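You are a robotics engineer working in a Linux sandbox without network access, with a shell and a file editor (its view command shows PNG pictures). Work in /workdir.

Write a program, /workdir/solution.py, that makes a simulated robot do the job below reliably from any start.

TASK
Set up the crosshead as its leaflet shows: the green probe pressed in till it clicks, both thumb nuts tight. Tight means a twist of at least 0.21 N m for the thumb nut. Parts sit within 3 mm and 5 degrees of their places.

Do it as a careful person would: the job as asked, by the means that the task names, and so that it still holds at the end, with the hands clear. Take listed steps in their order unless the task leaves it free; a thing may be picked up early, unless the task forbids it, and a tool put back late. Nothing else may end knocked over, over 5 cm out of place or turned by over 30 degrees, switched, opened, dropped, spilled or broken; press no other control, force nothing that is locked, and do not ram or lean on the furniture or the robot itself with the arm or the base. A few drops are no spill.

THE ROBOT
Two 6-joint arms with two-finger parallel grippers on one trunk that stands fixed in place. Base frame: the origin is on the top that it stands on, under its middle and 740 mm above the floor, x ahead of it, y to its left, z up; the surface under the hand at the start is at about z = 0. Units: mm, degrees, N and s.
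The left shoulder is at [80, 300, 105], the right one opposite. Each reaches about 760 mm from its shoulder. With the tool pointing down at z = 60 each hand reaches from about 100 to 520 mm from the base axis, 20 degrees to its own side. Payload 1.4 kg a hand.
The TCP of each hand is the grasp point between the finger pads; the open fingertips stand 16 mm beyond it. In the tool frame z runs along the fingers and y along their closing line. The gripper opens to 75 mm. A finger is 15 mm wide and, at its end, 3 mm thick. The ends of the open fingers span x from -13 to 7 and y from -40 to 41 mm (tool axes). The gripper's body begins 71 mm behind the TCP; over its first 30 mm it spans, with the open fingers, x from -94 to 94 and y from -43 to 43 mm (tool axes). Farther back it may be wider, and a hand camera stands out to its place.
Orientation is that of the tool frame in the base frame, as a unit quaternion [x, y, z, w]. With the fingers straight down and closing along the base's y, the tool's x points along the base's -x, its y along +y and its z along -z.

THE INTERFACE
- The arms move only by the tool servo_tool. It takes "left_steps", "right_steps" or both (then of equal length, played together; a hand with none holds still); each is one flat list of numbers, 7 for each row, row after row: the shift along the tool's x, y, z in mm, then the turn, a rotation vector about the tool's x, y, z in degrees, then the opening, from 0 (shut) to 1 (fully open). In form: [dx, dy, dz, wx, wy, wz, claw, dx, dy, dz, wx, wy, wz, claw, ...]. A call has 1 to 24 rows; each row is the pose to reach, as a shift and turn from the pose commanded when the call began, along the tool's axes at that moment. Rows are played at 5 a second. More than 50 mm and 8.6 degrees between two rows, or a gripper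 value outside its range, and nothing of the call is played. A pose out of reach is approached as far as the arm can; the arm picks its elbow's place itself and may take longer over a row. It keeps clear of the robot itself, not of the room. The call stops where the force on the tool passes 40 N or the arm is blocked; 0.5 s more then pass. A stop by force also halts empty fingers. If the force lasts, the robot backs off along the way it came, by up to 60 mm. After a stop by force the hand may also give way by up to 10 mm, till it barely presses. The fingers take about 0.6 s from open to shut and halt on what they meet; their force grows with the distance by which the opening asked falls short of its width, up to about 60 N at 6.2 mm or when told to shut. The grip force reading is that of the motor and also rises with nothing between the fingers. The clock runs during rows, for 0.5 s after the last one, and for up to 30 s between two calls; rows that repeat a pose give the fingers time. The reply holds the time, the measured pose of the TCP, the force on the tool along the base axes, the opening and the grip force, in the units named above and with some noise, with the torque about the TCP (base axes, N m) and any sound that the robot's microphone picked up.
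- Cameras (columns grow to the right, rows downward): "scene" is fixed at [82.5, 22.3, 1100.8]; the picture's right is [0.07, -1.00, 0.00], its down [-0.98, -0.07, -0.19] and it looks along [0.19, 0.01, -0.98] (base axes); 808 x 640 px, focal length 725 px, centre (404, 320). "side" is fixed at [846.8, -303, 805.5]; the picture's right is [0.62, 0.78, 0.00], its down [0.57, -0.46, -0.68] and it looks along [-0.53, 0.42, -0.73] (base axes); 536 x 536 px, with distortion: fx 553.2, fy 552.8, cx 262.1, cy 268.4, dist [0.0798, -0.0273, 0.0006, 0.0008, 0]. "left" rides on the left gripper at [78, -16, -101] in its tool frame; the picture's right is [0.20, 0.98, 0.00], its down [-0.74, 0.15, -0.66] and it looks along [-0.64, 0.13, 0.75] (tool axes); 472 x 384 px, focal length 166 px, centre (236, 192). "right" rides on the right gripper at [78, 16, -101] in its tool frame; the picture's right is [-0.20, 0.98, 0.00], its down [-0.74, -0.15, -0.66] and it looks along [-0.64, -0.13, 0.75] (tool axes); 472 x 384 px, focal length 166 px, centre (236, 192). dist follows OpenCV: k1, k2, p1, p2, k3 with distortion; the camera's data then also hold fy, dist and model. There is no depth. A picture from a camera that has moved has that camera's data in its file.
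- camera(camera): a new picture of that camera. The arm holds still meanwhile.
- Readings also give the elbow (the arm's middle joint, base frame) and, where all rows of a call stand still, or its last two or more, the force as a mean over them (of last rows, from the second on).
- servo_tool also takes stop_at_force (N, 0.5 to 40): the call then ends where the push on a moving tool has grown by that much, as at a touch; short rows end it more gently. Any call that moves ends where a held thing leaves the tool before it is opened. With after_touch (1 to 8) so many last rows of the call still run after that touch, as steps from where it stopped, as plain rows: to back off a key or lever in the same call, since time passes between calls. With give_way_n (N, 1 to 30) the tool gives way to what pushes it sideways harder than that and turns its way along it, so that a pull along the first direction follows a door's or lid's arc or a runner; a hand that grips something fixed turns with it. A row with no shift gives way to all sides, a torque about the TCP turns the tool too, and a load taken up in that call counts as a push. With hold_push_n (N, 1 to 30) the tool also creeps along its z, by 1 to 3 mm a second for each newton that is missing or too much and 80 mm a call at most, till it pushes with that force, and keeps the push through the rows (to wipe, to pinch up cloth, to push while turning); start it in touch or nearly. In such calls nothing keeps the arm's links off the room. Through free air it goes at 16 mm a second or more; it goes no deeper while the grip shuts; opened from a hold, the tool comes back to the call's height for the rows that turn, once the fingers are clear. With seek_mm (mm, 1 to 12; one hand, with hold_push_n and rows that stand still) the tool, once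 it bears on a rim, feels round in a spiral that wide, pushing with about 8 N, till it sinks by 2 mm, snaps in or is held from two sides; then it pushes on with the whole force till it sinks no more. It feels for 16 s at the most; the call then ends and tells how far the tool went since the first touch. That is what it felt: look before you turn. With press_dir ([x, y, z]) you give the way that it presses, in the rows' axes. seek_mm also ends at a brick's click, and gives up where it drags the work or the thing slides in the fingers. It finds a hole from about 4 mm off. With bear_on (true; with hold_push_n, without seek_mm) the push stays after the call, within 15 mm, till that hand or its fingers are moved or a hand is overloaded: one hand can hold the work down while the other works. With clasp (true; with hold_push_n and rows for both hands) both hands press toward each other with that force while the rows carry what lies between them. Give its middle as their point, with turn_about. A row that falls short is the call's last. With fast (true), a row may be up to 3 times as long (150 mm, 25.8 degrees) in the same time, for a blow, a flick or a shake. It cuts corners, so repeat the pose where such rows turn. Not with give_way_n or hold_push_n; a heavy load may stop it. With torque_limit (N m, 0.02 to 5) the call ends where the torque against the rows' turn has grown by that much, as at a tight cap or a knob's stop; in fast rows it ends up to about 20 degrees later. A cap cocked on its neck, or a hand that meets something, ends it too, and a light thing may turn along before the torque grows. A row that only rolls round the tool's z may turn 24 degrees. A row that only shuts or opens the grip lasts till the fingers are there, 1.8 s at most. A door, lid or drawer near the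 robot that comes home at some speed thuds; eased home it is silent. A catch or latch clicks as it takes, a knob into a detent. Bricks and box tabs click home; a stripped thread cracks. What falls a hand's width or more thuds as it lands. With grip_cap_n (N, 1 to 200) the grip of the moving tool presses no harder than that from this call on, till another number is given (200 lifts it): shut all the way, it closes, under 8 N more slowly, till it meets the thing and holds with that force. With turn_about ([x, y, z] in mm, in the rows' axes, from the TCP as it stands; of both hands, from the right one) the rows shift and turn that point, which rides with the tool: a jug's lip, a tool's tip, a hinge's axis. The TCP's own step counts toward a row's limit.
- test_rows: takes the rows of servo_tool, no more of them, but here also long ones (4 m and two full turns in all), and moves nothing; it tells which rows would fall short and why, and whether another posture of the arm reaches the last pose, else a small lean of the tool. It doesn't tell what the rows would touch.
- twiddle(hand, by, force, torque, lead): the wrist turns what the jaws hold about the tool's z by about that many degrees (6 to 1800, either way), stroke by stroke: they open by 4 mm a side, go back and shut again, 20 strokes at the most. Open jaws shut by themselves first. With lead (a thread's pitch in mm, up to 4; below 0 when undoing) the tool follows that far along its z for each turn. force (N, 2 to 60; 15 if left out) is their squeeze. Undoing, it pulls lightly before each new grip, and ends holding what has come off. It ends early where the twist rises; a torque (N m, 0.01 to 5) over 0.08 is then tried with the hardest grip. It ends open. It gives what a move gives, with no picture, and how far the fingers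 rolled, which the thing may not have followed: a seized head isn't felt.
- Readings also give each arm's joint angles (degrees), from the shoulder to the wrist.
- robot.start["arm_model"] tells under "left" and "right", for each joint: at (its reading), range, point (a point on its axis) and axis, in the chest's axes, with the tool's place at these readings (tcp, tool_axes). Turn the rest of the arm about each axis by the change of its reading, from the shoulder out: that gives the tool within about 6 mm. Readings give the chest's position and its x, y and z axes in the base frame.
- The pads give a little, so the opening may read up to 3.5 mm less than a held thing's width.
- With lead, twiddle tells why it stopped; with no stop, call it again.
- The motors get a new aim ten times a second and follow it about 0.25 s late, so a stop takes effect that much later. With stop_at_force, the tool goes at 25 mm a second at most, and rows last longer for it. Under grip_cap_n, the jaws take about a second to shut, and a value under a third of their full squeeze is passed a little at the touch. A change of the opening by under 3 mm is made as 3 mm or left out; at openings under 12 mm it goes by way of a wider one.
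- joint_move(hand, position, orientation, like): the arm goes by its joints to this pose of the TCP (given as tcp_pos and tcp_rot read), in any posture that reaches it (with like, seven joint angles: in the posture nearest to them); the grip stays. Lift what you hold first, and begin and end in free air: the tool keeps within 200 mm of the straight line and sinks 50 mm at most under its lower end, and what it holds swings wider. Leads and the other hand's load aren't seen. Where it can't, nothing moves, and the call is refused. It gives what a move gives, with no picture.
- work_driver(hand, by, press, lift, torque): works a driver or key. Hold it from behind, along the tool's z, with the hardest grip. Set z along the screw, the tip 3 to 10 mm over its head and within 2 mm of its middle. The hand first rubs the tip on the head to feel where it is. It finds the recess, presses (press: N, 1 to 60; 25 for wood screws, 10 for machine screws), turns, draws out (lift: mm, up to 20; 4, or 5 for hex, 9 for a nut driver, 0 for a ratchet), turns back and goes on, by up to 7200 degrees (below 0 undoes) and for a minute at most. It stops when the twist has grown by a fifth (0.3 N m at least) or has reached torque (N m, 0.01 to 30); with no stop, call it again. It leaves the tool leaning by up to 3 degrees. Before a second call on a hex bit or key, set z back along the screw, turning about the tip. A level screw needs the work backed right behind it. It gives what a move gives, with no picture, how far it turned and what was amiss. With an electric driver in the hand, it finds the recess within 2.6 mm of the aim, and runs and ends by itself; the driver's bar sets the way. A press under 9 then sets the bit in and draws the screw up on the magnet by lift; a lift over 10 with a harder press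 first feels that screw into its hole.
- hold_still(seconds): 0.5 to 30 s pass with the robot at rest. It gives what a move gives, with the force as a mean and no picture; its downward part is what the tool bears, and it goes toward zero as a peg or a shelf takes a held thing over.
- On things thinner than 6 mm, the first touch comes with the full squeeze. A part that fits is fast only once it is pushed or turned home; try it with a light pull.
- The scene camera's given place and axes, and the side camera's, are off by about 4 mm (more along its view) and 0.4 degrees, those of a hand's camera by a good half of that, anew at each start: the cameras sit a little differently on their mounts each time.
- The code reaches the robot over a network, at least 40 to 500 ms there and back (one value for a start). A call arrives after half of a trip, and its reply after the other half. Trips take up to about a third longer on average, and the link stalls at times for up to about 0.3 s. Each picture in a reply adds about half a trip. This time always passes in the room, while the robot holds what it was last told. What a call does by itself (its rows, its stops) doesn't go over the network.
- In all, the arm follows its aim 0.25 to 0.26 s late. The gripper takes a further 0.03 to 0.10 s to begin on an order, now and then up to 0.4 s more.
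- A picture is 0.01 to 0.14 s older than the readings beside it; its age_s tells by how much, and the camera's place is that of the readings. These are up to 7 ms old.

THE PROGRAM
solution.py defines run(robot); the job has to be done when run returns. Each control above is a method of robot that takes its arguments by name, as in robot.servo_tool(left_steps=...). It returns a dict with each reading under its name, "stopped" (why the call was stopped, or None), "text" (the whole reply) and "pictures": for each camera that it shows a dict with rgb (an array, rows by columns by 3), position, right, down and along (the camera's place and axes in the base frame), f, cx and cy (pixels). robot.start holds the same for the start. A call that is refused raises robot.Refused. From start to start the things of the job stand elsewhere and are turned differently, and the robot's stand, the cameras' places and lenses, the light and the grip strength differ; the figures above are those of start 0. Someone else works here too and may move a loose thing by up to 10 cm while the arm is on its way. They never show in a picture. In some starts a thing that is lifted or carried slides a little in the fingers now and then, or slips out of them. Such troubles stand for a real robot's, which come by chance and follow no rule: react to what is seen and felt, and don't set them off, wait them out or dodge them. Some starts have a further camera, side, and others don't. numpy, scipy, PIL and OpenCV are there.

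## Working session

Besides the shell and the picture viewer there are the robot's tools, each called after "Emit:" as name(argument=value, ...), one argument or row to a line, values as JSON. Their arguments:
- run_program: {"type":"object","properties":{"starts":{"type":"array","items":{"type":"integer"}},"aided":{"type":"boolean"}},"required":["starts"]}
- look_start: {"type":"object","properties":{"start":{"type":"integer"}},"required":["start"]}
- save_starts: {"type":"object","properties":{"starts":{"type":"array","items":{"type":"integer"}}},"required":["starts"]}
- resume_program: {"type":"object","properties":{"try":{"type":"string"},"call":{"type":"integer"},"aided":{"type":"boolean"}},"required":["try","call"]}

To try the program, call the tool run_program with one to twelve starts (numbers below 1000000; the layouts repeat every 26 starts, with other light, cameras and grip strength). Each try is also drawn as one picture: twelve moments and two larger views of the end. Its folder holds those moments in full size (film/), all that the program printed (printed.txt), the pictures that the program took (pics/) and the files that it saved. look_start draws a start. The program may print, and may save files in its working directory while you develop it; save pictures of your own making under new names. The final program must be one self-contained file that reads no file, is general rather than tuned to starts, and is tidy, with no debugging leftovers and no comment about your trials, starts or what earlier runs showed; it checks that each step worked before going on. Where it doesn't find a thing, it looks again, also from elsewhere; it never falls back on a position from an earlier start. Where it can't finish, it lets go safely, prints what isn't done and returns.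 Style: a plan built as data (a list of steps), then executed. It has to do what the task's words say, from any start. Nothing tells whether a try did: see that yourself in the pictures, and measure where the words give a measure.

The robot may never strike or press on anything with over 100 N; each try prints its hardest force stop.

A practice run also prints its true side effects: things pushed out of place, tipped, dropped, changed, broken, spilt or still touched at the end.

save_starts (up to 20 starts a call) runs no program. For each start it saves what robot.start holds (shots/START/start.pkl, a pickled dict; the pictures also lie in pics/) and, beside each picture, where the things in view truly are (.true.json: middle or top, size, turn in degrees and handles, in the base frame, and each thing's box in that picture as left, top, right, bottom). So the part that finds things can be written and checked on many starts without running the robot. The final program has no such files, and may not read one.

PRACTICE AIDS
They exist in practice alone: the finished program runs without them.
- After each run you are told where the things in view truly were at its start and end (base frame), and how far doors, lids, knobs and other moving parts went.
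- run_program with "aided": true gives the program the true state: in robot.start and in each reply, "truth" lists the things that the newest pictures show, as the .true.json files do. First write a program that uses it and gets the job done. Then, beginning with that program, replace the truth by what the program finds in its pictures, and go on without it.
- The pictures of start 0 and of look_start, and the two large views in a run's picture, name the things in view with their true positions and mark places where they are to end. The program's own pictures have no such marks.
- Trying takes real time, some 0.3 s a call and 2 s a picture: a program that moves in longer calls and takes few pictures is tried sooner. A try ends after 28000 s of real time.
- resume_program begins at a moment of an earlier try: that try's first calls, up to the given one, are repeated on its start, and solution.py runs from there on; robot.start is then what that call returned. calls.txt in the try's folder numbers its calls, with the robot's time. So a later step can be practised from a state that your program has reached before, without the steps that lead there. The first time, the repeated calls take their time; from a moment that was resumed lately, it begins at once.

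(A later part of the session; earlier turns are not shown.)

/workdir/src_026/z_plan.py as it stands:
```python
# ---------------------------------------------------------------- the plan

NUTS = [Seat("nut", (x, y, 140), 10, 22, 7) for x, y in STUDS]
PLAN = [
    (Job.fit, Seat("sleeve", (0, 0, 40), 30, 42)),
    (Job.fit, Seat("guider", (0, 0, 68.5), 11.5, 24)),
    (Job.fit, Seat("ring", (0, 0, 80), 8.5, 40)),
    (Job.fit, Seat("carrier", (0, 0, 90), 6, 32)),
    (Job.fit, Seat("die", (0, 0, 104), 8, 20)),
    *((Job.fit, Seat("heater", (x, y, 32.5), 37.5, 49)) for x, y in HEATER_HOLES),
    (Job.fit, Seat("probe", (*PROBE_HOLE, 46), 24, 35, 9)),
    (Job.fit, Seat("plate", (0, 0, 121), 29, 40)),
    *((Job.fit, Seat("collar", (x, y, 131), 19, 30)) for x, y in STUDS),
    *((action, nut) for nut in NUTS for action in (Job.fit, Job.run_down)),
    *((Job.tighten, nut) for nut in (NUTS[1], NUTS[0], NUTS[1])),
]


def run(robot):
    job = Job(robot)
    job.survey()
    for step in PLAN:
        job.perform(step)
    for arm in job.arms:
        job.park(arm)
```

```bash
cd /workdir; cat src/g_planning.py src/z_plan.py; cat dev/hooks.py
```

```text
# ---------------------------------------------------------------- planning grasps and ways

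GRIPS = {  # width between the pads; height of the fingertips over the part's foot, from above and from below
    "sleeve": (54, 32, 38), "guider": (30, 12, 19), "ring": (54, 3, 14), "carrier": (54, 8, 20), "die": (32, 10.5, 15),
    "heater": (16, 40, 53), "probe": (14, 35, 43), "plate": (42, 2, 8), "collar": (22, 2, 8), "nut": (30, 5.5, 13)}
OTHER_GRIPS = {"heater": [(0, 0, 6)], "plate": [(x, 0, 0) for x in (-38, -20, 20, 38)]}  # shifts of the fingertips
BANKS = (0, 10, -10, 20, -20)  # tilts of the closing line, for parts that level fingers cannot get at
CRUISE_FLOOR = 70.0
RAKE_LENGTH = 34.0


def grasp(kind, place, tilt, heading):
    """The tool's pose that holds an upright part standing at a place. Leaning fingers reach past its axis."""
    R, t = tool_turn(tilt, heading), np.radians(np.asarray(tilt, float))[..., None]
    past = 6.5 * np.sign(t) * (np.abs(np.cos(t)) - np.cos(2 * t)) * about(2, heading)[..., 0]
    height = np.where(np.cos(t) > 0, GRIPS[kind][1] + 6.5 * np.abs(np.sin(t)), GRIPS[kind][2] - 6.5 * np.abs(np.sin(t)))
    return pose(R, place + past + height * UP - R @ (-1, 0, TIP))


def at_rest(kind, T):
    """How a part comes to rest once it is let go in a stance."""
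    if not lying(T):
        return level(T)
    rest = resting(kind, 180 if upside_down(T) else TUMBLES[kind][0])
    return flat(*carry(T, SHAPES[kind].middle)[:2], bearing(T[:, 2])) @ rest


def grips(things, fine, seating):
    """Poses of the tool in the frame of a part that it holds, and how awkward each is.

    A part that is only to be moved may be held off its middle, and from any side if it lies flat.
    One that is upside down is held so that it can be laid on its side.
    The more the hand leans, the worse its camera sees a thin part meet its hole.
    """
    kind, flat_out = things[0].kind, not seating and any(lying(t.T) for t in things)
    if flat_out and all(upside_down(t.T) for t in things):
        tilts = np.r_[135:156:2.5, -135:-114:2.5]
        return grasp(kind, np.zeros(3), tilts, 0), np.minimum(np.abs(tilts - 148), np.abs(tilts + 124)) / 3
    loose = fine and not (seating and kind == "plate")
    tilts = np.arange(-130, 131, 5.0) if flat_out else np.arange(-45, 68, 2.5) if fine else np.arange(-10, 66, 5.0)
    places = np.array([(0, 0, 0), *(OTHER_GRIPS.get(kind, ()) if loose else ())], float)
    awkward = np.abs(tilts - 10) / 10 + np.maximum(-10 - tilts, 0) / 6
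    awkward += 4 * (tilts > 62) * flat_out
    awkward += np.maximum(tilts - 45, 0) / 1.2 * (seating and kind in ("heater", "probe"))
    awkward = norm(places, axis=1)[:, None] / 6 + np.minimum(awkward, 9 if flat_out else 99)
    return np.concatenate([grasp(kind, place, tilts, 0) for place in places]), awkward.ravel()


def is_round(thing):
    """Whether a thing, as it rests, looks alike from all sides."""
    return not thing.shape.boxes and not on_its_side(thing.T)


def stances(thing, step, banks=(0,)):
    """The part's frame, turned in each way in which the fingers can close on it; a bank tips it as they do."""
    if not is_round(thing):
        return thing.T @ pose(about(2, np.array([0.0, 180.0])))
    R = (thing.T[:3, :3] @ about(2, np.arange(0, 360, step)) @ about(0, np.array(banks, float)[:, None])).reshape(-1, 3, 3)
    waist = (GRIPS[thing.kind][1] + 8) * UP
    return pose(R, carry(thing.T, waist) - R @ waist)


def holding(stance, grip):
    """The tool's pose on a part, with the fingertips kept off the table."""
    T = stance @ grip
    lowest = (T[..., 2, :] @ np.array([(-6, 0, TIP, 1), (6.5, 0, TIP, 1)]).T).min(-1)
    return pose(p=np.maximum(2 - lowest, 0)[..., None] * UP) @ T


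def lift_height(thing):
    """How far the fingers rise from a grasp to stand clear over the part, and the part over its hole."""
    return max(thing.shape.height - GRIPS[thing.kind][1], min(thing.bottom, 36), 0.75 * thing.top * lying(thing.T)) + 14


def rate(arm, poses, opening, rise, things):
    """What it costs to work at tool poses and come to them from above; infinite where it cannot be done.

    Poses like those that went wrong cost more, and on the table they are given up after the second time.
    """
    q = arm.posture(np.array([raised(poses, h) for h in (0, min(12, rise), (12 + rise) / 2, rise)]))
    slack = arm.chain.slack(q).min(0)
    costs, able = np.full(slack.shape, np.inf), slack > 2
    if able.any():
        q = q[:, able]
        spheres = arm.spheres(q, opening)
        gaps, own = clearance(spheres, things), arm.chain.self_gap(q).min(0)
        gaps[0] = np.where(gaps[0] > 0, clearance(spheres[0][:, spheres[0, 0, :, 3] > 11], things), -1)
        cost = 25 / (slack[able] + 1) + np.maximum(11 - gaps.min(0), 0) + np.maximum(25 - own, 0) / 4
        cost += (np.abs(q[0, :, 5]) + np.abs(q[0, :, 4] - 90)) / 90
        costs[able] = np.where((gaps.min(0) > 0) & (gaps[0] > 3) & (own > -25), cost, np.inf)
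    R, places = poses[..., :3, :3], poses[..., :3, 3]
    failures = sum(((R * T[:3, :3]).sum((-1, -2)) > 2.8) & (norm(places - T[:3, 3], axis=-1) < 70) for T in arm.failures)
    return np.where((failures > 1) & (places[..., 2] < 45), np.inf, costs + 6 * failures)


class Site:
    """The ways in which an arm can hold a part in one place: a cost for each grip and each stance."""

    def __init__(self, arm, stands, holds, opening, rise, things):
        self.arm, self.stands, self.tools = arm, stands, holding(stands, holds[:, None])
        self.costs = rate(arm, self.tools, min(opening, OPENING), rise, things)
        self.costs += 30 * np.abs(stands[:, 2, 1])
        self.gaps = arm.chain.self_gap(arm.posture(self.tools))

    def stance(self, grip):
        """The best stance for a grip; None if the robot refuses it, and then it is struck out and its like cost more."""
        best = self.costs[grip].argmin()
        if self.arm.reaches(self.tools[grip, best]):
            return self.stands[best]
        self.costs[grip, best] = np.inf
        if self.gaps[grip, best] < 25:
            self.costs += 4 * (self.gaps < self.gaps[grip, best] + 2)
        return None


def hooks(R, pull, depth):
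    """For turns of the tool: where the shut fingers, so deep behind a part, meet its top edge, and their slope there."""
    z = np.arange(TIP, -45, -1.0)
    back, front, thickness = Jaws.profile(z)
    edges = np.stack([np.c_[x, side * thickness, z] for x in (back, front) for side in (1, -1)], 1).reshape(-1, 3)
    edges, each = edges @ np.swapaxes(R, 1, 2), range(len(R))
    lowest = edges[each, edges[:, :4, 2].argmin(1)]
    points = edges[each, np.where(edges[..., 2] < lowest[:, 2:] + depth, edges @ pull, -np.inf).argmax(1)]
    return np.c_[points[:, :2], lowest[:, 2] + depth], np.degrees(np.arctan2(depth, (points - lowest) @ pull))


def rake_stroke(arm, thing, pull, depth, things):
    """The cost and the tool's poses of a stroke that draws a part along."""
    middle, top = thing.centre, min(thing.top, 14)
    track = middle + np.linspace(0, RAKE_LENGTH, 3)[:, None] * pull
    room = distance(track + 7 * UP, things)
    if room.min() < min(room[0], thing.shape.radius):
        return np.inf, None
    turns = lattice(np.arange(35, 66, 2.5), bearing(middle - arm.chain.base) + np.arange(-40, 41, 5), range(-90, 91, 10))
    R = tool_turn(turns[:, 0], turns[:, 1]) @ about(2, turns[:, 2])
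    points, slope = hooks(R, pull, depth)
    margin = 9 if thing.shape.boxes else 1.5  # a straight edge may run askew under the fingers
    behind = np.nonzero(distance(middle + 7 * UP - np.c_[:80] * pull, [thing]) < margin)[0].max()
    tools = pose(R, (track - behind * pull + top * UP)[:, None] - points)
    able = np.nonzero((slope > 8) & (arm.chain.slack(arm.posture(tools[2])) > 2))[0]
    if not len(able):
        return np.inf, None
    able = able[::len(able) // 700 + 1]
    costs = rate(arm, tools[:, able], 0, 10, things) + np.maximum(35 - slope[able], 0) / 2
    apart = 3 - np.einsum("aij,bij->ab", R[able], R[able])
    before, after = costs[[0, 2], None] + np.where(apart < 0.1, 60 * apart, np.inf)
    totals = before.min(1) + costs[1] + after.min(1)
    best = totals.argmin()
    dbg("option", arm.side, pull, depth, totals[best], slope[able][best])
    return totals[best] + 60 / depth, tools[range(3), able[[before[best].argmin(), best, after[best].argmin()]]]


def cruise_postures(arm, ends):
    """Postures high over the table to pass through between two others."""
    found = []
    for q in ends:
        reach = norm((arm.chain.forward(q)[:3, 3] - arm.chain.base)[:2])
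        for radius, height in itertools.product((reach, 0.5 * reach + 90, 170), (150, 220, 300)):
            R = tool_turn(np.array([0, 10, 20, 30, 45, 60]), 0)
            options = arm.chain.backward(pose(R, arm.chain.base * (1, 1, 0) + (radius, 0, height)))
            found += [(q[0], *o[1:5], q[5]) for o in options[arm.chain.slack(options) > 4][:1]]
    return found


def headroom(arm, q, things):
    """The nearest posture straight above another in which the hand has some room all round."""
    above = arm.posture(pose(p=np.arange(10, 71, 10.0)[:, None] * UP) @ arm.forward(q))
    postures = np.vstack([q, above[np.cumprod(arm.chain.slack(above) > 1.5) > 0]])
    return postures[np.minimum(clearance(arm.body(postures), things), 13).argmax()]


def route(arm, goal, things):
    """Postures that lead the arm and what it holds to a goal, clear of the things and no farther out than needed."""
    nodes = np.array([arm.q, headroom(arm, goal, things), *cruise_postures(arm, (arm.q, goal))])
    poses = arm.forward(nodes)
    lengths = np.maximum(np.abs(nodes[:, None] - nodes).max(-1), norm(poses[:, None, :3, 3] - poses[:, :3, 3], axis=-1) / 4)
    at_ends = np.minimum(clearance(arm.body(nodes[:2]), things), arm.chain.self_gap(nodes[:2]))
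    farthest = max(norm((poses[:2, :3, 3] - arm.chain.base)[:, :2], axis=1).max() + 30, 360)

    @functools.lru_cache(maxsize=None)
    def room(i, j, doubt):
        q = np.linspace(nodes[i], nodes[j], int(lengths[i, j] / 2.5) + 2)
        spheres, tool = arm.body(q), arm.forward(q)[:, None, :3, 3]
        away = norm(tool - poses[:2, :3, 3], axis=-1)
        aside = norm((tool - poses[:2, :3, 3])[..., :2], axis=-1).min(1)
        if ((spheres[..., 2] - spheres[..., 3]).min(1) < np.minimum(aside - 10, CRUISE_FLOOR)).any():
            return -1.0
        if norm((tool - arm.chain.base)[..., :2], axis=-1).max() > farthest:
            return -1.0
        gaps = np.minimum(clearance(spheres + (0, 0, 0, doubt), things), arm.chain.self_gap(q))
        return np.where(gaps < (at_ends - doubt - 2 + away / 8).min(1), gaps, 40).min()

    ways = [(0, *via, 1) for count in range(3) for via in itertools.permutations(range(2, len(nodes)), count)]
    ways.sort(key=lambda way: sum(lengths[leg] + 3 for leg in zip(way, way[1:])))
    for doubt, margin in ((arm.doubt, 24), (0, 24), (0, 14), (0, 6)):
        for way in ways:
            if all(room(*leg, doubt) > margin for leg in zip(way, way[1:])):
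                return [*nodes[list(way[1:])], goal]
    raise Trouble(f"no clear way for the {arm.side} arm")
# ---------------------------------------------------------------- the plan


@dataclass(frozen=True)
class Step:
    title: str
    action: object
    arguments: tuple = ()


def fitting(*seats):
    return [Step(f"fit the {seat.kind}", Job.fit, (seat,)) for seat in seats]


PROBE = Seat("probe", (*PROBE_HOLE, 46), 24, 35, 15)
COLLARS = [Seat("collar", (x, y, 131), 19, 30, drop=4) for x, y in STUDS]
NUTS = [Seat("nut", (x, y, 140), 10, 22, 7) for x, y in STUDS]
PLAN = [
    Step("lift the hands", Job.unfold),
    Step("find the crosshead", Job.find_fixtures),
    Step("find the parts", Job.find_parts),
    *(Step(f"calibrate the {side} arm", Job.calibrate, (side,)) for side in ("right", "left")),
    *fitting(Seat("sleeve", (0, 0, 40), 30, 42),
             Seat("guider", (0, 0, 68.5), 11.5, 24),
             Seat("ring", (0, 0, 80), 8.5, 40),
             Seat("carrier", (0, 0, 90), 6, 32),
             Seat("die", (0, 0, 104), 8, 20),
             *(Seat("heater", (x, y, 32.5), 37.5, 49) for x, y in HEATER_HOLES),
             PROBE),
    Step("press the probe in", Job.press, (PROBE,)),
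    *fitting(Seat("plate", (0, 0, 121), 29, 40), *COLLARS),
    *(step for collar, nut in zip(COLLARS, NUTS) for step in (
        Step("check the collar", Job.check, (collar,)), *fitting(nut), Step("run the nut down", Job.run_down, (nut,)))),
    *(Step("tighten the nut", Job.tighten, (nut,)) for nut in (NUTS[1], NUTS[0], NUTS[1])),
    Step("clear the hands", Job.clear_way),
]


def run(robot):
    job = Job(robot)
    for done, step in enumerate(PLAN):
        if trouble := job.perform(step):
            job.withdraw()
            print(f"Stopped: {trouble}. Not done: {', '.join(left.title for left in PLAN[done:])}.")
            return
    print("The crosshead is set up.")
import time as _t, pickle as _pk, traceback as _tb
np.set_printoptions(precision=2,suppress=True,linewidth=220)
_LOG=open('log.txt','w',buffering=1); _N=[0,0,0.]; _T0=_t.time(); _FITS=[]
def _f(a):
    if isinstance(a,(float,np.floating)): return '%.2f'%a
    if isinstance(a,list): return '['+' '.join(_f(x) for x in a)+']'
    return str(a)
def dbg(*a): _LOG.write('%d t%.0f '%(_N[0],_N[2])+' '.join(_f(x) for x in a)+'\n')
def dbg_fit(tag,view,shape,fit,others):
    _N[1]+=1; dbg('#%d'%_N[1],tag,'agree %.2f n %d'%(fit.agreement,fit.count))
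    c=view.project(carry(fit.T,shape.middle+(UP*0 if shape is not BLOCK else UP*0))); d=norm(view.T[:3,3]-carry(fit.T,shape.middle)); half=float(np.clip(1.3*shape.reach*view.focal[0]/d,28,130)); k=160/half
    M=np.array([[k,0,k*(half-c[0])],[0,k,k*(half-c[1])]],float)
    im=cv2.warpAffine((255*(np.clip(view.rgb,0,255)/255)**.8).astype(np.uint8)[:,:,::-1].copy(),M,(320,320),flags=cv2.INTER_CUBIC)
    o=Outline(view,shape,fit.T,others)
    if len(o.points):
        for p in o.at(fit.T)[0]@M[:,:2].T+M[:,2]: cv2.circle(im,tuple(np.round(p*4).astype(int)),4,(0,0,255),-1,cv2.LINE_AA,2)
    cv2.putText(im,'%s %.2f'%(tag,fit.agreement),(3,314),0,.5,(0,255,255),1); cv2.imwrite('f%03d.jpg'%_N[1],im,[cv2.IMWRITE_JPEG_QUALITY,92])
    _FITS.append(dict(truth=_TR.get('now'),given=view.given,i=_N[1],call=_N[0],tag=tag,cam=view.T.copy(),T=fit.T.copy(),tool=view.hiders[0][1] if view.hiders else None,width=2*view.hiders[0][0].half if view.hiders else None,agree=fit.agreement))
_TR={}
_KEYS={'stopped','text','pictures','truth'}
class _Robot:
    def __init__(s,r): s._r=r; s.start=r.start; s.Refused=r.Refused
    def __getattr__(s,n):
        f=getattr(s._r,n)
        def g(**k):
            r=f(**k); _N[0]+=1; _N[2]=r.get('clock',_N[2])
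            if r.get('stopped'): dbg('STOPPED',r['stopped'])
            for key in r:
                if key not in _KEYS and key not in s.start and not any(w in key for w in ('mean force','joints allow','taken','stopped in','stops so far')) and n!='test_rows': dbg('KEY',n,key,str(r[key])[:200])
            if 'truth' in r and r.get('pictures'):
                _TR['now']=r['truth']
                for t in r['truth']:
                    old=[o for o in _TR.setdefault(t['name'],[]) if norm(np.subtract(o[:3],t['centre']))<2.5 and abs(o[3]-t['tilt'])<3]
                    if not old:
                        _TR[t['name']].append([*t['centre'],t['tilt']])
                        if _N[0]>3: dbg('TRUTH',t['name'],np.array(t['centre']),t['tilt'])
            return r
        return g
import sys as _sys, types as _ty
def _named(robot): return dict(SHAPES,BLOCK=BLOCK,RACK=RACK,POST=POST,LEAFLET=LEAFLET,ARM_BASE=ARM_BASE,robot=robot)
def _mod(): m=_ty.ModuleType(__name__); m.__dict__.update(globals()); _sys.modules[__name__]=m
def _dump(job,name):
    _mod(); ids={id(v):k for k,v in _named(job.robot).items()}
    ids.update({id(a.reply):'reply' for a in job.arms})
    if job.table: ids[id(job.table)]='table'; ids[id(job.first_view)]='table'
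    class P(_pk.Pickler):
        def persistent_id(s,o): return ids.get(id(o))
    P(open('state_%s.pkl'%name,'wb')).dump((job,_N[0])); dbg('STATE',name,'call',_N[0])
def _load(robot,path):
    _mod(); d=_named(robot); d['reply']=robot.start; d['table']=None
    class U(_pk.Unpickler):
        def persistent_load(s,k): return d[k]
    job,_N[0]=U(open(path,'rb')).load(); return job
_perform=Job.perform
def _perf(job,step):
    _dump(job,[i for i,x in enumerate(PLAN) if x is step][0]); return _perform(job,step)
Job.perform=_perf
_run=run
def run(robot):
    try: globals().get('devrun',_run)(_Robot(robot))
    except Exception: dbg(_tb.format_exc()); print(_tb.format_exc()[-400:])
    finally: _pk.dump(_FITS,open('fits.pkl','wb')); dbg('END real %.0f'%(_t.time()-_T0))
_vinit=View.__init__
def _vi(s,p,*a): _vinit(s,p,*a); s.given=np.array(p['position'])
View.__init__=_vi
_cal=Arm.calibrate
def _c(arm,*a): _cal(arm,*a); arm.sightings[-1].lag=arm.aim-arm.q; arm.sightings[-1].held=arm.held and arm.held.kind
Arm.calibrate=_c
```

```bash
cd /workdir; cat src/e_arm.py src/d_kinematics.py
```

```text
# ---------------------------------------------------------------- moving an arm

FRICTION_LAG = 0.2  # degrees by which a joint trails its command
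STIFFNESS = np.radians([80, 80, 80, 10, 10, 10])  # N m for each degree between a joint and its command
MIDDLE = np.array([30.0, 5, 85, 70, 90, 0])
SAG = np.array([0, 0.015, 0.008, 0, -0.012, 0])  # share by which a joint truly turns more than its motor
MODEL_SPREAD = np.array([2.0] * 6 + [8, 8, 4, 0.7, 0.7, 1] + [0.25] * 3 + [0.005, 0.01, 0.01, 0.01, 0.01, 0.005])


class Trouble(Exception):
    """A step did not go as planned."""


@dataclass
class Sighting:
    """A thing's pose in the hand camera's frame, kept for calibrating the arm."""

    q: np.ndarray
    landmark: Thing
    seen: np.ndarray
    weight: np.ndarray


class Arm:
    """One arm. Postures are the motors' angles; poses are where the tool truly is."""

    def __init__(self, robot, side, both):
        self.robot, self.side, self.both, self.chain = robot, side, both, Chain(robot.start, side)
        self.offsets, self.gains, self.stand, self.sightings = np.zeros(6), 1 + SAG, np.eye(4), []
        self.bias, self.strain = np.zeros(6), np.zeros(6)
        self.opening, self.held, self.grip, self.sounds = OPENING, None, None, set()
        self.failures = []
        self.read(robot.start)
        self.aim, self.guessing = self.q, False
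        camera = camera_pose(robot.start["pictures"][side])
        self.mount = self.given_mount = inverse(self.pose) @ camera
        self.eye = carry(inverse(self.given), camera[:3, 3])

    def read(self, reply):
        self.reply = reply
        self.given = pose(Rotation.from_quat(reply[f"{self.side}_tcp_rot"]).as_matrix(), reply[f"{self.side}_tcp_pos"])
        q = np.array(reply[f"{self.side}_joint angles"])[MOVING_JOINTS]
        back = inverse(self.chain.forward(q))
        J = untwist(back @ self.chain.forward(q + 0.01 * np.eye(6))).T / 0.01
        self.q = q + np.linalg.solve(J.T @ J + np.eye(6), J.T @ untwist(back @ self.given))
        self.width = reply[f"{self.side}_width"]
        self.listen(reply)
        self.force = np.array(reply.get(f"{self.side}_mean force", reply[f"{self.side}_contact_force"]))

    def listen(self, reply):
        self.sounds |= set(re.findall("[a-z]+", str(reply.get("heard", ""))))

    @property
    def pose(self):
        return self.forward(self.q)

    @property
    def foot(self):
        """The middle of the held part's underside."""
        return carry(self.pose, self.grip[:3, 3])

    @property
    def give(self):
        """By how many degrees the joints may yield to what the arm carries."""
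        return 5.0 if self.held and self.held.shape.radius > 20 else 2.0

    @property
    def doubt(self):
        """The extra room that the arm needs while it is hardly calibrated."""
        return max(28 - 14 * len(self.sightings), 0)

    def joints(self, q):
        """The joints' true angles for the motors' angles."""
        return MIDDLE + (q - MIDDLE) * self.gains + self.offsets

    def forward(self, q):
        return self.stand @ self.chain.forward(self.joints(q))

    def posture(self, T):
        return MIDDLE + (self.chain.backward(inverse(self.stand) @ T) - self.offsets - MIDDLE) / self.gains

    def spheres(self, q, opening, load=None):
        """Spheres round the forearm, the hand and points that it carries, for many postures."""
        _, elbow, wrist, motor, T = self.chain.links(self.joints(q))
        local = Jaws(opening).spheres(self.chain.sign)
        if load is not None:
            local = np.vstack([local, np.c_[load, np.zeros(len(load))]])
        hand = local[:, :3] @ np.swapaxes(T[..., :3, :3], -1, -2) + T[..., None, :3, 3]
        fore = elbow[..., None, :] + np.linspace(0, 1, 5)[:, None] * (wrist - elbow)[..., None, :]
        centres = carry(self.stand, np.concatenate([hand, fore, motor[..., None, :]], -2))
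        radii = np.broadcast_to(np.r_[local[:, 3], [48] * 5, 43][:, None], centres.shape[:-1] + (1,))
        return np.concatenate([centres, radii], -1)

    def body(self, q):
        """The spheres of the arm with its fingers and its load as they are now."""
        if self.held:
            return self.spheres(q, self.width, carry(self.grip, self.held.shape.hull))
        return self.spheres(q, self.opening)

    def rows(self, aims):
        rows = untwist(inverse(self.chain.forward(self.aim)) @ self.chain.forward(aims))
        return {f"{self.side}_steps": np.c_[rows, np.full(len(rows), self.opening / OPENING)].ravel().tolist()}

    def reaches(self, T):
        """Whether the robot lets the hand come down to a pose, with a little to spare."""
        inward = unit((self.chain.base - T[:3, 3]) * (1, 1, 0))
        q = self.posture(np.array([raised(T, 50), raised(T, 25), T, shifted(T, 7 * inward - 4 * UP)])) + self.bias
        if self.chain.self_gap(q).min() > 35:
            return True
        aims = np.vstack([np.linspace(self.aim, q[0], 12)[1:-1], q])
        return not np.isnan(aims).any() and "fall short" not in self.robot.test_rows(**self.rows(aims))["text"]

    def reachable(self, postures):
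        if np.isnan(postures).any():
            raise Trouble(f"the {self.side} arm does not reach there")
        return postures

    def paced(self, aims, pace):
        """The postures, with more put between those that lie too far apart for one row."""
        aims = np.vstack([self.aim, aims])
        poses = self.chain.forward(aims)
        steps = untwist(inverse(poses[:-1]) @ poses[1:])
        counts = np.maximum(norm(steps[:, :3], axis=1) / 44, norm(steps[:, 3:], axis=1) / 8) // pace + 1
        return np.vstack([np.linspace(a, b, int(count) + 1)[1:] for a, b, count in zip(aims, aims[1:], counts)])

    def play(self, aims, **options):
        """Commands the motors through postures; returns why the robot stopped, if it did."""
        aims = np.clip(self.reachable(aims), *(self.chain.range + [[0.3], [-0.3]]))
        aims = self.paced(aims, 3 if options.get("fast") else 1)
        for first in range(0, len(aims), 24):
            chunk = aims[first:first + 24]
            self.read(self.robot.servo_tool(**self.rows(chunk), **options))
            self.aim = chunk[-1]
            hindrances = [key for key in self.reply if "out of reach" in key or "leant on" in key]
            self.failures += [self.pose for key in hindrances if "leant on" in key]
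            if stop := self.reply["stopped"] or ", ".join(hindrances):
                for arm in self.both if self.reply["stopped"] else [self]:
                    arm.aim, arm.strain, arm.guessing = arm.q + arm.bias, np.zeros(6), True
                if self.held and "left the tool" in stop:
                    kind, self.held = self.held.kind, None
                    raise Trouble(f"the {kind} slipped out of the fingers")
                return stop
        return None

    def anchor(self):
        """After a stop the command is only guessed; a move in joint space that goes nowhere makes it known again."""
        if not self.guessing:
            return
        self.aim = self.q + self.bias
        T = self.chain.forward(self.aim)
        with contextlib.suppress(self.robot.Refused):
            self.read(self.robot.joint_move(
                hand=self.side, position=T[:3, 3].tolist(), like=np.insert(self.aim, 2, 0).tolist(),
                orientation=Rotation.from_matrix(T[:3, :3]).as_quat().tolist()))
            self.guessing = False
        dbg("anchored", self.guessing, self.q, self.aim)

    def follow(self, postures, free=True, **options):
        """Runs through postures, leading each joint by what friction and load hold it back."""
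        aims = []
        for step, q in zip(np.diff([self.q, *self.reachable(postures)], axis=0), postures):
            self.strain = np.clip(self.strain + 0.7 * step, -FRICTION_LAG, FRICTION_LAG)
            aims.append(q + self.bias + self.strain)
        stop = self.play(aims, **options)
        if free and not stop and not self.guessing and self.chain.slack(aims[-1]) > 0.5:
            self.bias = np.clip(self.bias + 0.6 * (postures[-1] - self.q), -self.give, self.give)
        return stop

    def sweep(self, waypoints):
        """Moves smoothly through postures in free air."""
        self.anchor()
        corners, bias = np.array([self.q, *waypoints]), self.bias
        fine = np.vstack([np.linspace(a, b, 40, endpoint=False) for a, b in zip(corners, corners[1:])] + [corners[-1]])
        poses = self.chain.forward(fine)
        steps = untwist(inverse(poses[:-1]) @ poses[1:])
        rows = np.r_[0, np.cumsum(np.maximum(norm(steps[:, :3], axis=1) / 36, norm(steps[:, 3:], axis=1) / 7.5))]
        ticks = np.arange(1, int(rows[-1]) + 4)
        speeds = np.minimum(np.minimum(ticks / 2, ticks[::-1] / 3), 1)
        marks = np.cumsum(speeds) / speeds.sum() * rows[-1]
        stop = self.follow(np.array([np.interp(marks, rows, joint) for joint in fine.T]).T)
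        dbg("swept", self.side, self.q, self.aim - self.q, self.pose[:3, 3] - self.forward(corners[-1])[:3, 3], self.held is not None)
        lag = corners[-1] - self.q
        if np.abs(lag).max() > (2 if stop else 2 + self.give):
            self.bias, self.guessing, low, high = bias, True, self.chain.low, self.chain.high
            stalled = (np.abs(lag) > 4) & ((np.abs(lag) > 3).sum() == 1)
            self.chain.high = np.where(stalled & (lag > 0) & (self.q > high - 16), np.minimum(self.q, high), high)
            self.chain.low = np.where(stalled & (lag < 0) & (self.q < low + 16), np.maximum(self.q, low), low)
            raise Trouble(f"the {self.side} arm fell short: {stop or 'it was held back'}")

    def line(self, T, step=10.0, rest=0, **options):
        """Moves the tool straight to a pose, by `step` mm a row."""
        start = self.pose
        d = untwist(inverse(start) @ T)
        count = int(max(norm(d[:3]) / step, norm(d[3:]) / 5)) + 1
        poses = np.array([between(start, T, min(k / count, 1)) for k in range(1, count + 1 + rest)])
        return self.follow(self.posture(poses), **options)

    def withdraw(self, height):
        """Raises the fingertips straight up, leaning the hand outward as far as the joints need it."""
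        tip = carry(self.pose, TIP * UP)
        across = unit(np.cross(tip - self.chain.base, UP))
        leans = Rotation.from_rotvec(np.arange(0, 31, 2.0)[:, None] * across, degrees=True).as_matrix()
        poses = np.array([raised(turned(self.pose, R, tip), height) for R in leans])
        able = self.chain.slack(self.posture(poses)) > min(2.5, self.chain.slack(self.q) - 0.5)
        if able.any():
            self.line(poses[able.argmax()], 8)
        elif height > 12:
            self.withdraw(height - 10)

    def settle(self, T, point=(0, 0, TIP), tolerance=0.8):
        """Repeats a move until a point of the tool lies about where the pose puts it."""
        bias = self.bias
        for tries_left in range(4, -1, -1):
            miss = norm((carry(self.pose, point) - carry(T, point)) * (1, 1, 0.6))
            if miss < (tolerance * (1.6 - 0.15 * tries_left) if tries_left else 3.5):
                return
            if not tries_left or self.line(T):
                break
        self.bias, self.guessing = bias, True
        raise Trouble(f"the {self.side} hand was held back")

    def levers(self, point):
        """How a point that rides with the tool moves (m) and turns (rad) with each joint (rad)."""
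        moved = self.forward(self.q + 0.01 * np.eye(6)) @ inverse(self.pose)
        turns = Rotation.from_matrix(moved[:, :3, :3]).as_rotvec()
        return np.c_[((moved @ np.r_[point, 1])[:, :3] - point) / 1000, turns] / np.radians(0.01)

    def bear(self, point, down=0.0, torque=0.0, rows=3):
        """Bears down on a point and twists clockwise about it, and lets go of all other strain."""
        aim = self.q + self.bias + self.levers(point) @ (0, 0, -down, 0, 0, -torque) / STIFFNESS
        self.strain = np.zeros(6)
        return self.play(np.linspace(self.aim, aim, max(rows, int(np.abs(aim - self.aim).max() / 2)) + 1)[1:])

    def load(self, point):
        """The force (N) and torque (N m) that the tool puts on a point, by how far the joints are held back."""
        weights = 1 / (STIFFNESS * FRICTION_LAG)
        A = np.vstack([weights[:, None] * self.levers(point), np.diag([0.1, 0.1, 0.05, 3, 3, 0.5])])
        return np.linalg.lstsq(A, np.r_[(self.aim - self.q - self.bias) / FRICTION_LAG, np.zeros(6)], rcond=None)[0]

    def set_opening(self, opening, **options):
        self.opening = float(np.clip(opening, 0, OPENING))
        self.play([self.aim], **options)

    def look(self):
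        """A view from the hand's camera, taken anew if the arm had not yet come to rest."""
        for _ in range(3):
            reply = self.robot.camera(camera=self.side)
            picture = reply["pictures"][self.side]
            self.listen(reply)
            if norm(carry(self.given, self.eye) - picture["position"]) < 2.5:
                break
            dbg("unsteady", carry(self.given, self.eye) - picture["position"])
            self.read(self.robot.hold_still(seconds=0.5))
        else:
            self.eye = carry(inverse(self.given), picture["position"])
        return View(picture, self.pose @ self.mount, [(Jaws(self.width), self.pose)])

    def find_mount(self, view):
        """Places the camera on the hand by where the fingertips show in its picture."""
        view.T, hiders, view.hiders = self.given_mount, view.hiders, []
        guesses = pose(p=np.array(list(itertools.product(range(-7, 8), range(-6, 7), (-4, 0, 4))), float))
        fit = search_shape(view, Fingertips(self.width), np.eye(4), np.array([3, 3, 3, 0, 0, 0]), guesses)
        if fit.agreement > 0.85:
            self.mount = self.given_mount = inverse(fit.T) @ self.given_mount
        view.T, view.hiders = self.pose @ self.mount, hiders
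        return fit.agreement > 0.85

    def calibrate(self, view, landmark, fit):
        """Fits the joints' offsets and the arm's stand to all that its camera has seen."""
        eye = carry(inverse(fit.pivot), view.T[:3, 3])
        doubt = np.linalg.inv(fit.information + 1e-3 * np.eye(6))
        doubt += np.diag([0.3] * 3 + [0.2 if landmark.kind == "block" else 30] * 3) ** 2
        doubt[:3, :3] += np.outer(eye, eye) * (0.2 / landmark.shape.radius) ** 2
        weight = np.linalg.cholesky(np.linalg.inv(doubt)).T
        self.sightings.append(Sighting(self.q, landmark, inverse(view.T) @ fit.pivot, weight))

        marks = list(dict.fromkeys(s.landmark for s in self.sightings))
        index = [marks.index(s.landmark) for s in self.sightings]
        q, seen, weights = (np.array([getattr(s, k) for s in self.sightings]) for k in ("q", "seen", "weight"))
        places = np.array([s.landmark.T for s in self.sightings])
        play = np.array([(0.01,) * 3 if m.kind == "block" else (8, 8, 0.5) for m in marks])
        foot = pose(p=self.chain.base)

        def errors(x):
            offsets, stand, lean, gains, moves = np.split(x * np.r_[MODEL_SPREAD, play.ravel()], (6, 12, 15, 21))
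            self.offsets, self.gains = offsets, 1 + SAG + gains
            self.stand, self.mount = foot @ twist(stand) @ inverse(foot), twist([0, 0, 0, *lean]) @ self.given_mount
            misses = untwist(inverse(self.forward(q) @ self.mount @ seen) @ pose(p=moves.reshape(-1, 3)[index]) @ places)
            misses = (weights @ misses[..., None])[..., 0]
            return np.r_[(misses / (1 + (misses ** 2).sum(1, keepdims=True) / 25) ** 0.25).ravel(), x]

        errors(least_squares(errors, np.zeros(len(MODEL_SPREAD) + play.size), method="lm", xtol=1e-4).x)
        view.T, view.hiders = self.pose @ self.mount, [(Jaws(self.width), self.pose)]
        if len(self.sightings) == 6:
            low, high = self.chain.range + [[-2], [2]] - self.offsets
            self.chain.low, self.chain.high = np.maximum(self.chain.low, low), np.minimum(self.chain.high, high)
# ---------------------------------------------------------------- the arm's build

SHOULDER_OUT, UPPER_ARM, FOREARM, WRIST = 20.0, 264.0, np.array([-60.0, 0.0, 245.0]), 74.0
HAND = np.array([44.05, 0.0, 166.3])
MOTOR = np.array([-68.0, 0.0, 71.0])  # the middle of the motor that stands out from the wrist
OPENING = 75.0
MOVING_JOINTS = [0, 1, 3, 4, 5, 6]


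class Chain:
    """Forward and inverse kinematics of one arm, for one posture or many."""

    def __init__(self, start, side):
        model = start["arm_model"][side]
        self.sign = float(np.sign(model["axis"][0][2]))
        self.base = np.round([*model["point"][0][:2], start["chest position"][2]])
        self.range = np.array(model["range"])[MOVING_JOINTS].T
        self.low, self.high = self.range.copy()  # as far as plans may go

    def links(self, q):
        """The points of the shoulder, the elbow, the wrist and its motor, and the tool's pose."""
        q = np.moveaxis(np.asarray(q, float), -1, 0)
        turn = about(2, self.sign * q[0])
        shoulder = self.base + SHOULDER_OUT * turn[..., 0]
        elbow = shoulder + UPPER_ARM * (turn @ about(1, q[1]))[..., 2]
        wrist = elbow + turn @ about(1, q[1] + q[2]) @ FOREARM
        pitched = turn @ about(1, q[1] + q[2] + q[3])
        R = pitched @ about(0, self.sign * (q[4] - 90)) @ about(2, self.sign * q[5])
        return shoulder, elbow, wrist, wrist + pitched @ MOTOR, pose(R, wrist + WRIST * pitched[..., 2] + R @ HAND)

    def forward(self, q):
        return self.links(q)[-1]

    def backward(self, T):
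        """The joint angles for a tool pose; NaN where the arm is too short."""
        R = T[..., :3, :3]
        x, y, z = np.moveaxis(T[..., :3, 3] - R @ HAND - self.base, -1, 0)
        turn = np.degrees(np.arctan2(y, x))
        M = about(2, -turn) @ R
        yaw = np.degrees(np.arcsin(np.clip(-M[..., 1, 2], -1, 1)))
        pitch = (np.degrees(np.arctan2(M[..., 0, 2], M[..., 2, 2])) + 45) % 360 - 45
        rest = about(0, -yaw) @ about(1, -pitch) @ M
        roll = np.degrees(np.arctan2(rest[..., 1, 0], rest[..., 0, 0]))
        out = np.hypot(x, y) - SHOULDER_OUT - WRIST * np.sin(np.radians(pitch))
        up = z - WRIST * np.cos(np.radians(pitch))
        fore = norm(FOREARM)
        cosine = (out ** 2 + up ** 2 - UPPER_ARM ** 2 - fore ** 2) / (2 * UPPER_ARM * fore)
        bend = np.arccos(np.where(np.abs(cosine) < 1, cosine, np.nan))
        lean = np.degrees(np.arctan2(out, up) - np.arctan2(fore * np.sin(bend), UPPER_ARM + fore * np.cos(bend)))
        elbow = np.degrees(bend + np.arctan2(-FOREARM[0], FOREARM[2]))
        return np.stack([self.sign * turn, lean, elbow, pitch - lean - elbow,
                         90 + self.sign * yaw, self.sign * roll], -1)

    def slack(self, q):
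        """Degrees left to the nearest end of a joint's range or to a straight elbow."""
        room = np.minimum(np.minimum(q - self.low, self.high - q).min(-1), (q[..., 2] - 16) / 3)
        return np.where(np.isnan(room), -90.0, room)

    def self_gap(self, q):
        """Roughly how far the hand keeps from where the robot would halt it for its own or the parked arm."""
        shoulder, elbow, wrist, _, T = self.links(q)
        neighbour = self.base[:2] * (1, -1)
        gaps = [norm(wrist[..., :2] - neighbour, axis=-1) - 130]
        for x, y, z, radius in ((80, 18 * self.sign, -138, 41), (-34, 0, -82, 97)):
            centre = (T @ (x, y, z, 1))[..., :3]
            gaps += [to_segment(centre, shoulder, elbow) - radius - 35,
                     to_segment(centre, self.base * (1, 1, 0), self.base) - radius - 33,
                     norm(centre[..., :2], axis=-1) - radius, norm(centre[..., :2] - neighbour, axis=-1) - radius - 50]
        return np.min(gaps, 0)


TIP = 16.0
FINGER = np.array([(-66, -94, 13, 38), (-52, -94, 12, 30), (-40, -62, 11, 22), (-20, -38, 9, 14),
                   (0, -20, 7.5, 7.5), (TIP, -6, 6.5, 3)])  # z, back edge, front edge, thickness
FINGER_EDGES = [((5.6, 2.7, 16), (6.1, 7.4, -12), 12), ((-5.2, 0, 16), (-19.2, 0, 0), 8),
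                ((-19.2, 0, 0), (-26.9, 0, -12), 5), ((5.6, 0, 16), (5.6, 2.7, 16), 2), ((5.6, 0, 16), (-5.2, 0, 16), 4)]


class Jaws:
    """The palm and the fingers at some opening, as a shape in the tool's frame."""

    middle, reach = np.array([-35.0, 0.0, -45.0]), 110.0

    def __init__(self, opening):
        self.half = opening / 2

    @staticmethod
    def profile(z):
        return [np.interp(z, FINGER[:, 0], FINGER[:, k]) for k in (1, 2, 3)]

    def distance(self, points):
        x, y, z = np.moveaxis(points, -1, 0)
        back, front, thickness = self.profile(z)
        out = np.abs(y) - self.half
        across = np.where(z < FINGER[0, 0], np.abs(y) - 45, np.maximum(-out, out - thickness))
        return np.maximum.reduce([0.75 * (back - x), x - front, across, z - TIP, -100 - z])

    def spheres(self, camera_side):
        """Spheres (x, y, z, r) that hold the whole hand with its camera."""
        found = [(x, y, -86, 25) for x in (-76, -42, -8) for y in (-27, 0, 27)]
        found += [(6, y, -76, 12) for y in (-30, -10, 10, 30)]
        found += [(-44, 0, -120, 38), (-44, 0, -160, 42), (74, 16 * camera_side, -105, 28)]
        found += [(x, 0.2 * x * camera_side, -114, 12) for x in (12, 30, 48)]
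        for z in (14.5, 11, 6, 0, -7, -15, -25, -37, -51):
            back, front, thickness = self.profile(z)
            r = thickness / 2
            found += [(x, side * (self.half + r), z, r + (14.5 - z) / 20)
                      for x in np.linspace(back + r, front - r, 5) for side in (1, -1)]
        return np.array(found, float)


class Fingertips(Jaws):
    """The fingers' outline near their ends, as the hand's camera sees it."""

    def distance(self, points):
        return np.full(points.shape[:-1], 1e3)

    def edges(self, eye):
        points, tangents = [], []
        for (a, b, count), side in itertools.product(FINGER_EDGES, (1, -1)):
            a, b = (np.add((a, b), (0, self.half, 0)) * (1, side, 1))
            points.append(a + (np.arange(count)[:, None] + 0.5) / count * (b - a))
            tangents += [unit(b - a)] * count
        return np.vstack(points), np.array(tangents), np.zeros(len(tangents))


def tool_turn(tilt, heading):
    """The tool's axes with a level closing line, the fingers leaning by `tilt` toward `heading`."""
    return about(2, heading) @ about(1, 180 - np.asarray(tilt, float))
```

```bash
cd /workdir; sed -n 255,455p src/i_job.py
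```

```text
            fit = self.locate(arm, view, self.block, 3)
        return view, fit.T if fit.agreement > 0.5 else self.block.T

    def sight(self, arm, thing, landmark, span):
        """Looks at a loose part and notes where it stands; returns whether its place is in view at all."""
        view = arm.look()
        fit = self.locate(arm, view, thing, span)
        if not fit.count:
            return False
        if fit.agreement < 0.6:
            fit = max(fit, self.locate(arm, view, thing, 1.4 * span + 6), key=lambda f: f.agreement)
        if fit.agreement < (0.44 if on_its_side(thing.T) else 0.52):
            if view.inside(view.project(carry(thing.T, thing.shape.hull))).mean() < 0.7:
                return False
            self.things.remove(thing)
            self.doubts.append(thing)
            raise Trouble(f"the {thing.kind} is not where it was seen")
        seen, agreement = inverse(view.T) @ fit.T, fit.agreement
        arm.calibrate(view, landmark, fit)
        spread = np.array([10, 10, 0.3, 0, 0, 0 if is_round(thing) else 6])
        fit = fit_shape(view, thing.shape, thing.T, spread, level(thing.T), view.T @ seen, self.solids(thing))
        dbg("sighted", thing.kind, (view.T @ seen)[:3, 3], fit.T[:3, 3], fit.agreement)
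        if fit.agreement < 0.45 * agreement:
            arm.sightings.pop()
            raise Trouble(f"the {thing.kind} does not show as it should")
        thing.T, thing.trust = raised(fit.T, thing.place[2] - fit.T[2, 3]), 1.0
        return True

    def examine(self, part):
        """Sees from close by, and from two sides, in which way a part rests that may have fallen over."""
        options = [(arm, self.viewpoints(arm, part.centre, (130, 170))) for arm in self.arms]
        arm, postures = max(options, key=lambda option: len(option[1]))
        postures, seen = postures[np.all(self.in_sight(arm, postures, part), 0)], []
        for _ in range(2):
            if len(postures):
                q = postures[norm(postures - np.median(postures, 0), axis=1).argmin()]
                postures = postures[norm(postures - q, axis=1) > 50]
                self.clear_way(arm)
                self.move(arm, q, OPENING)
                view = arm.look()
                seen.append([rest_seen(view, part, tilt, self.solids(part)) for tilt in (0, *TUMBLES[part.kind])])
                dbg("examined", part.kind, *[(round(t.trust, 2), t.place.round().tolist(), round(bearing(t.T[:, 2]))) for t in seen[-1]])
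        likeliest = max(zip(*seen), key=lambda rests: sum(t.trust ** 3 for t in rests), default=())
        best = max(likeliest, key=lambda t: t.trust, default=None)
        if best and best.trust > 0.43:
            part.T, part.shape, part.trust = best.T, best.shape, 1.0

    def in_sight(self, arm, q, thing):
        """Whether the hand's camera has a free view of a thing, for many postures."""
        foot = thing.centre + thing.bottom * UP
        cameras, top = arm.forward(q) @ arm.mount, foot + 10 * UP
        x, y, z = (inverse(cameras) @ np.r_[foot, 1]).T[:3]
        rays = top + np.linspace(0.05, 1, 30)[:, None] * (cameras[:, None, :3, 3] - top)
        free = clearance(np.concatenate([rays, 0 * rays[..., :1]], -1), self.known("leaflet", "block", "rack")) > 3
        return (y > -0.9 * z) & (np.abs(x) < z) & (free | (thing.bottom > 15)), y < -0.25 * z

    def close_in(self, arm, thing, aim, opening, rise):
        """Brings the hand over a part, looking from a little way off and from there; aim() is its pose at the part."""
        self.clear_way(arm)
        landmark, span = Thing(thing.kind, thing.shape, level(thing.T)), 45 if self.doubted(thing) else 26
        offsets = [radius * side + up * UP for up in (95, 75, 55) for radius in (70, 40) for side in spokes(8)]
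        postures = arm.posture(pose(p=np.array(offsets)) @ aim())
        postures = postures[(arm.chain.slack(postures) > 3) & (arm.chain.self_gap(postures) > 25)]
        free, off_fingers = self.in_sight(arm, postures, thing)
        sighted = False
        for q in postures[free & off_fingers & (clearance(arm.spheres(postures, OPENING), self.things) > 22)][:3]:
            self.move(arm, q, OPENING)
            if sighted := self.sight(arm, thing, landmark, span):
                break
        self.travel(arm, raised(aim(), rise), opening)
        if sighted and self.in_sight(arm, arm.q[None], thing)[0].all():
            self.sight(arm, thing, landmark, 7)
        elif not sighted and not self.sight(arm, thing, landmark, span):
            raise Trouble(f"the {thing.kind} is hidden from the hand's camera")

    def check_grip(self, arm, view, floor=None):
        """Sees how the part lies in the fingers; `floor` is the height that its foot rests on, if it does."""
        T, shape, ray = arm.pose @ arm.grip, arm.held.shape, unit(arm.foot - view.T[:3, 3])
        view.hiders, others = [(Jaws(GRIPS[arm.held.kind][0] + 3), arm.pose)], self.solids(arm.held)
        pivot, spread = pose(T[:3, :3], carry(arm.pose, (TIP - 3) * UP)), np.array([2.5, 0.7, 1, 0.5, 0.7, 0.5])
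        if floor is not None and ray[2] < -0.3:
            pivot = T = shifted(T, ray * np.clip((floor - arm.foot[2]) / ray[2], -6, 6))
            spread = np.array([3, 0.7, 0.1, 0.5, 1, 0.5])
        fit = search_shape(view, shape, T, spread, shifts(T, 3.2, 0.8), pivot=pivot, others=others)
        dbg_fit("grip " + arm.held.kind, view, shape, fit, others)
        if fit.agreement < 0.6 and floor is None:
            slides = np.array([pivot @ twist((x, 0, z, 0, turn, 0)) @ inverse(pivot) @ T
                               for x, z, turn in lattice(range(-8, 9), range(-9, 10), range(-24, 25, 4))])
            slid = search_shape(view, shape, T, np.array([4, 1, 4, 1, 10, 1]), slides, tries=5, pivot=pivot, others=others)
            dbg_fit("slid " + arm.held.kind, view, shape, slid, others)
            fit = slid if slid.agreement > max(fit.agreement + 0.22, 0.65) else fit
        arm.grip = inverse(arm.pose) @ (fit.T if fit.agreement > 0.45 else T)

    def inspect(self, arm, seat, expected):
        """How well the part shows over its seat, and how high."""
        view, block = self.see_block(arm, learn=False)
        shape, frame, hiders = SHAPES[seat.kind], seat.frame(block), self.solids(self.seated[seat])
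        fits = [fit_shape(view, shape, raised(frame, height), np.array([0.4, 0.4, 1.5, 0.3, 0.3, 0.5]), others=hiders)
                for height in np.arange(expected % 3, seat.entry + 3, 3.0)]
        heights = np.array([fit.T[2, 3] - frame[2, 3] for fit in fits])
        scores = [fit.agreement for fit in fits] - 0.12 * (np.abs(heights - expected) > 3)
        best = scores.argmax()
        dbg_fit("inspect " + seat.kind, view, shape, fits[best], hiders)
        dbg("verified", seat.kind, fits[best].agreement, fits[best].count, heights[best] - expected, [f.agreement for f in fits])
        return scores[best] if seat.kind == "collar" else fits[best].agreement, heights[best]

    def confirm(self, arm, seat, expected):
        """How high over its seat the part stands, seen from elsewhere if need be. A part that is gone is loose again."""
        (agreement, height), visited = self.inspect(arm, seat, expected), [arm.q]
        while agreement < 0.5 and len(visited) < 4:
            options = self.viewpoints(arm, seat.frame(self.block.T)[:3, 3] + 15 * UP, (110, 150))
            options = options[norm(options[:, None] - visited, axis=-1).min(1) > 40]
            if not len(options):
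                break
            steepness = -(arm.forward(options) @ arm.mount)[:, 2, 2]
            visited.append(options[np.argmin(norm(options - arm.q, axis=1) - 150 * steepness)])
            self.move(arm, visited[-1], OPENING)
            agreement, height = max((agreement, height), self.inspect(arm, seat, expected))
        if agreement < (0.45 if seat.kind == "collar" else 0.38):
            self.things.remove(self.seated.pop(seat))
            raise Trouble(f"the {seat.kind} is not in its seat")
        return height if agreement >= 0.5 else expected

    # ------------------------------------------------------------ choosing holds

    def best_hold(self, things, seat, fine):
        """The best way to take one of some like parts and, if a seat is given, to bring it there."""
        kind, step, options = things[0].kind, 5.0 if fine else 10.0, []
        width, (holds, awkward) = GRIPS[kind][0], grips(things, fine, bool(seat))
        banks = BANKS if fine and not seat and kind != "probe" else (0,)
        for arm in self.arms:
            puts = [Site(arm, stances(Thing(kind, SHAPES[kind], raised(seat.frame(self.block.T), seat.rest)), step), holds,
                         width + 8, seat.rise - seat.rest, self.others(*things * (len(things) == 1)))] if seat else []
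            for thing in things:
                take = Site(arm, stances(thing, step, banks), holds, width + 16, lift_height(thing), self.others(thing))
                options.append((arm, thing, [take, *puts]))
        for _ in range(60):
            totals = np.array([awkward + sum(site.costs.min(1) for site in sites) for _, _, sites in options])
            best, grip = np.unravel_index(totals.argmin(), totals.shape)
            if np.isinf(totals[best, grip]):
                break
            arm, thing, sites = options[best]
            stands = [site.stance(grip) for site in sites]
            if all(stand is not None for stand in stands):
                return Hold(totals[best, grip], arm, thing, holds[grip], *stands)
        return None

    def choose(self, things, seat=None):
        hold = self.best_hold(things, seat, fine=False)
        return hold if hold and hold.cost < EASY else self.best_hold(things, seat, fine=True)

    def free_places(self, thing):
        """Bare places on the table; the roomy ones near the block come first."""
        places = lattice(range(130, 560, 30), range(-540, 541, 30), [0])
        view, bare = self.table
        ring = places[:, None] + circles(0, 0, thing.shape.radius, thing.shape.radius + 20)
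        places = places[sample(bare, view.project(ring)).min(1) > 0.6]
        room = distance(places + 5 * UP, self.others(thing)) - thing.shape.radius
        order = np.argsort(norm(places - self.block.place, axis=1) - 3 * np.minimum(room, 80))
        return places[order[room[order] > 25]]

    # ------------------------------------------------------------ taking and placing

    def take(self, hold):
        arm, thing = hold.arm, hold.thing
        width, rise = GRIPS[thing.kind][0], lift_height(thing)
        dbg("hold", thing.kind, arm.side, hold.cost, "tilt", round(np.degrees(np.arctan2(hold.grip[0, 2], -hold.grip[2, 2]))), carry(hold.grip, TIP * UP), *[round(bearing(s[:, 1]) - 90) for s in (hold.take, hold.put) if s is not None], "bank", hold.take[2, 1])
        stance = inverse(thing.T) @ hold.take
        self.close_in(arm, thing, lambda: holding(thing.T @ stance, hold.grip), width + 16, rise)
        T = holding(thing.T @ stance, hold.grip)
        arm.settle(raised(T, rise - 6), tolerance=1.5)
        arm.line(raised(T, 4), 6)
        arm.settle(T, tolerance=1)
        dbg("at grasp", untwist(inverse(T) @ arm.pose), arm.force)
        arm.set_opening(0, grip_cap_n=200)
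        dbg("shut", arm.width, arm.reply[arm.side + "_finger_force"], untwist(inverse(T) @ arm.pose), arm.force)
        if not width - 4.5 < arm.width < width + 1.5:
            raise Trouble(f"the fingers missed the {thing.kind}")
        self.origins.setdefault(thing.kind, thing.place)
        grip = inverse(arm.pose) @ thing.T @ stance
        arm.held, arm.grip = thing, shifted(grip, (0, -carry(grip, GRIPS[thing.kind][1] * UP)[1], 0))
        arm.line(raised(arm.pose, rise), 8)
        self.check_grip(arm, arm.look())

    def let_go(self, arm, kind, rise):
        arm.held = None
        arm.set_opening(GRIPS[kind][0] + 8)
        arm.withdraw(rise)

    def set_down(self, arm, seat=None):
        """Stands the held part on a free place, if a seat is given on one from where it goes there with ease."""
        thing, rise = arm.held, lift_height(arm.held)
        seat = seat if seat and seat.kind == thing.kind else None
        places = thing.place[None] if thing.kind == "probe" and not lying(thing.T) else self.free_places(thing)
        places = places[norm(places - arm.chain.base, axis=1) < 690]
        places = places[::len(places) // 60 + 1] if upside_down(thing.T) else places[:60]
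        banked = lattice(BANKS[:3], BANKS, [0])
        choices = [([STANDING], 0 * banked[:1]), ([STANDING], banked)]
        if thing.kind == "heater" or lying(thing.T):
            sides = [resting(thing.kind, TUMBLES[thing.kind][0]) @ flat(0, 0, yaw) for yaw in (0, 180)]
            choices[thing.kind != "probe":] = (sides, 0 * banked[:1]), (sides, banked)
```

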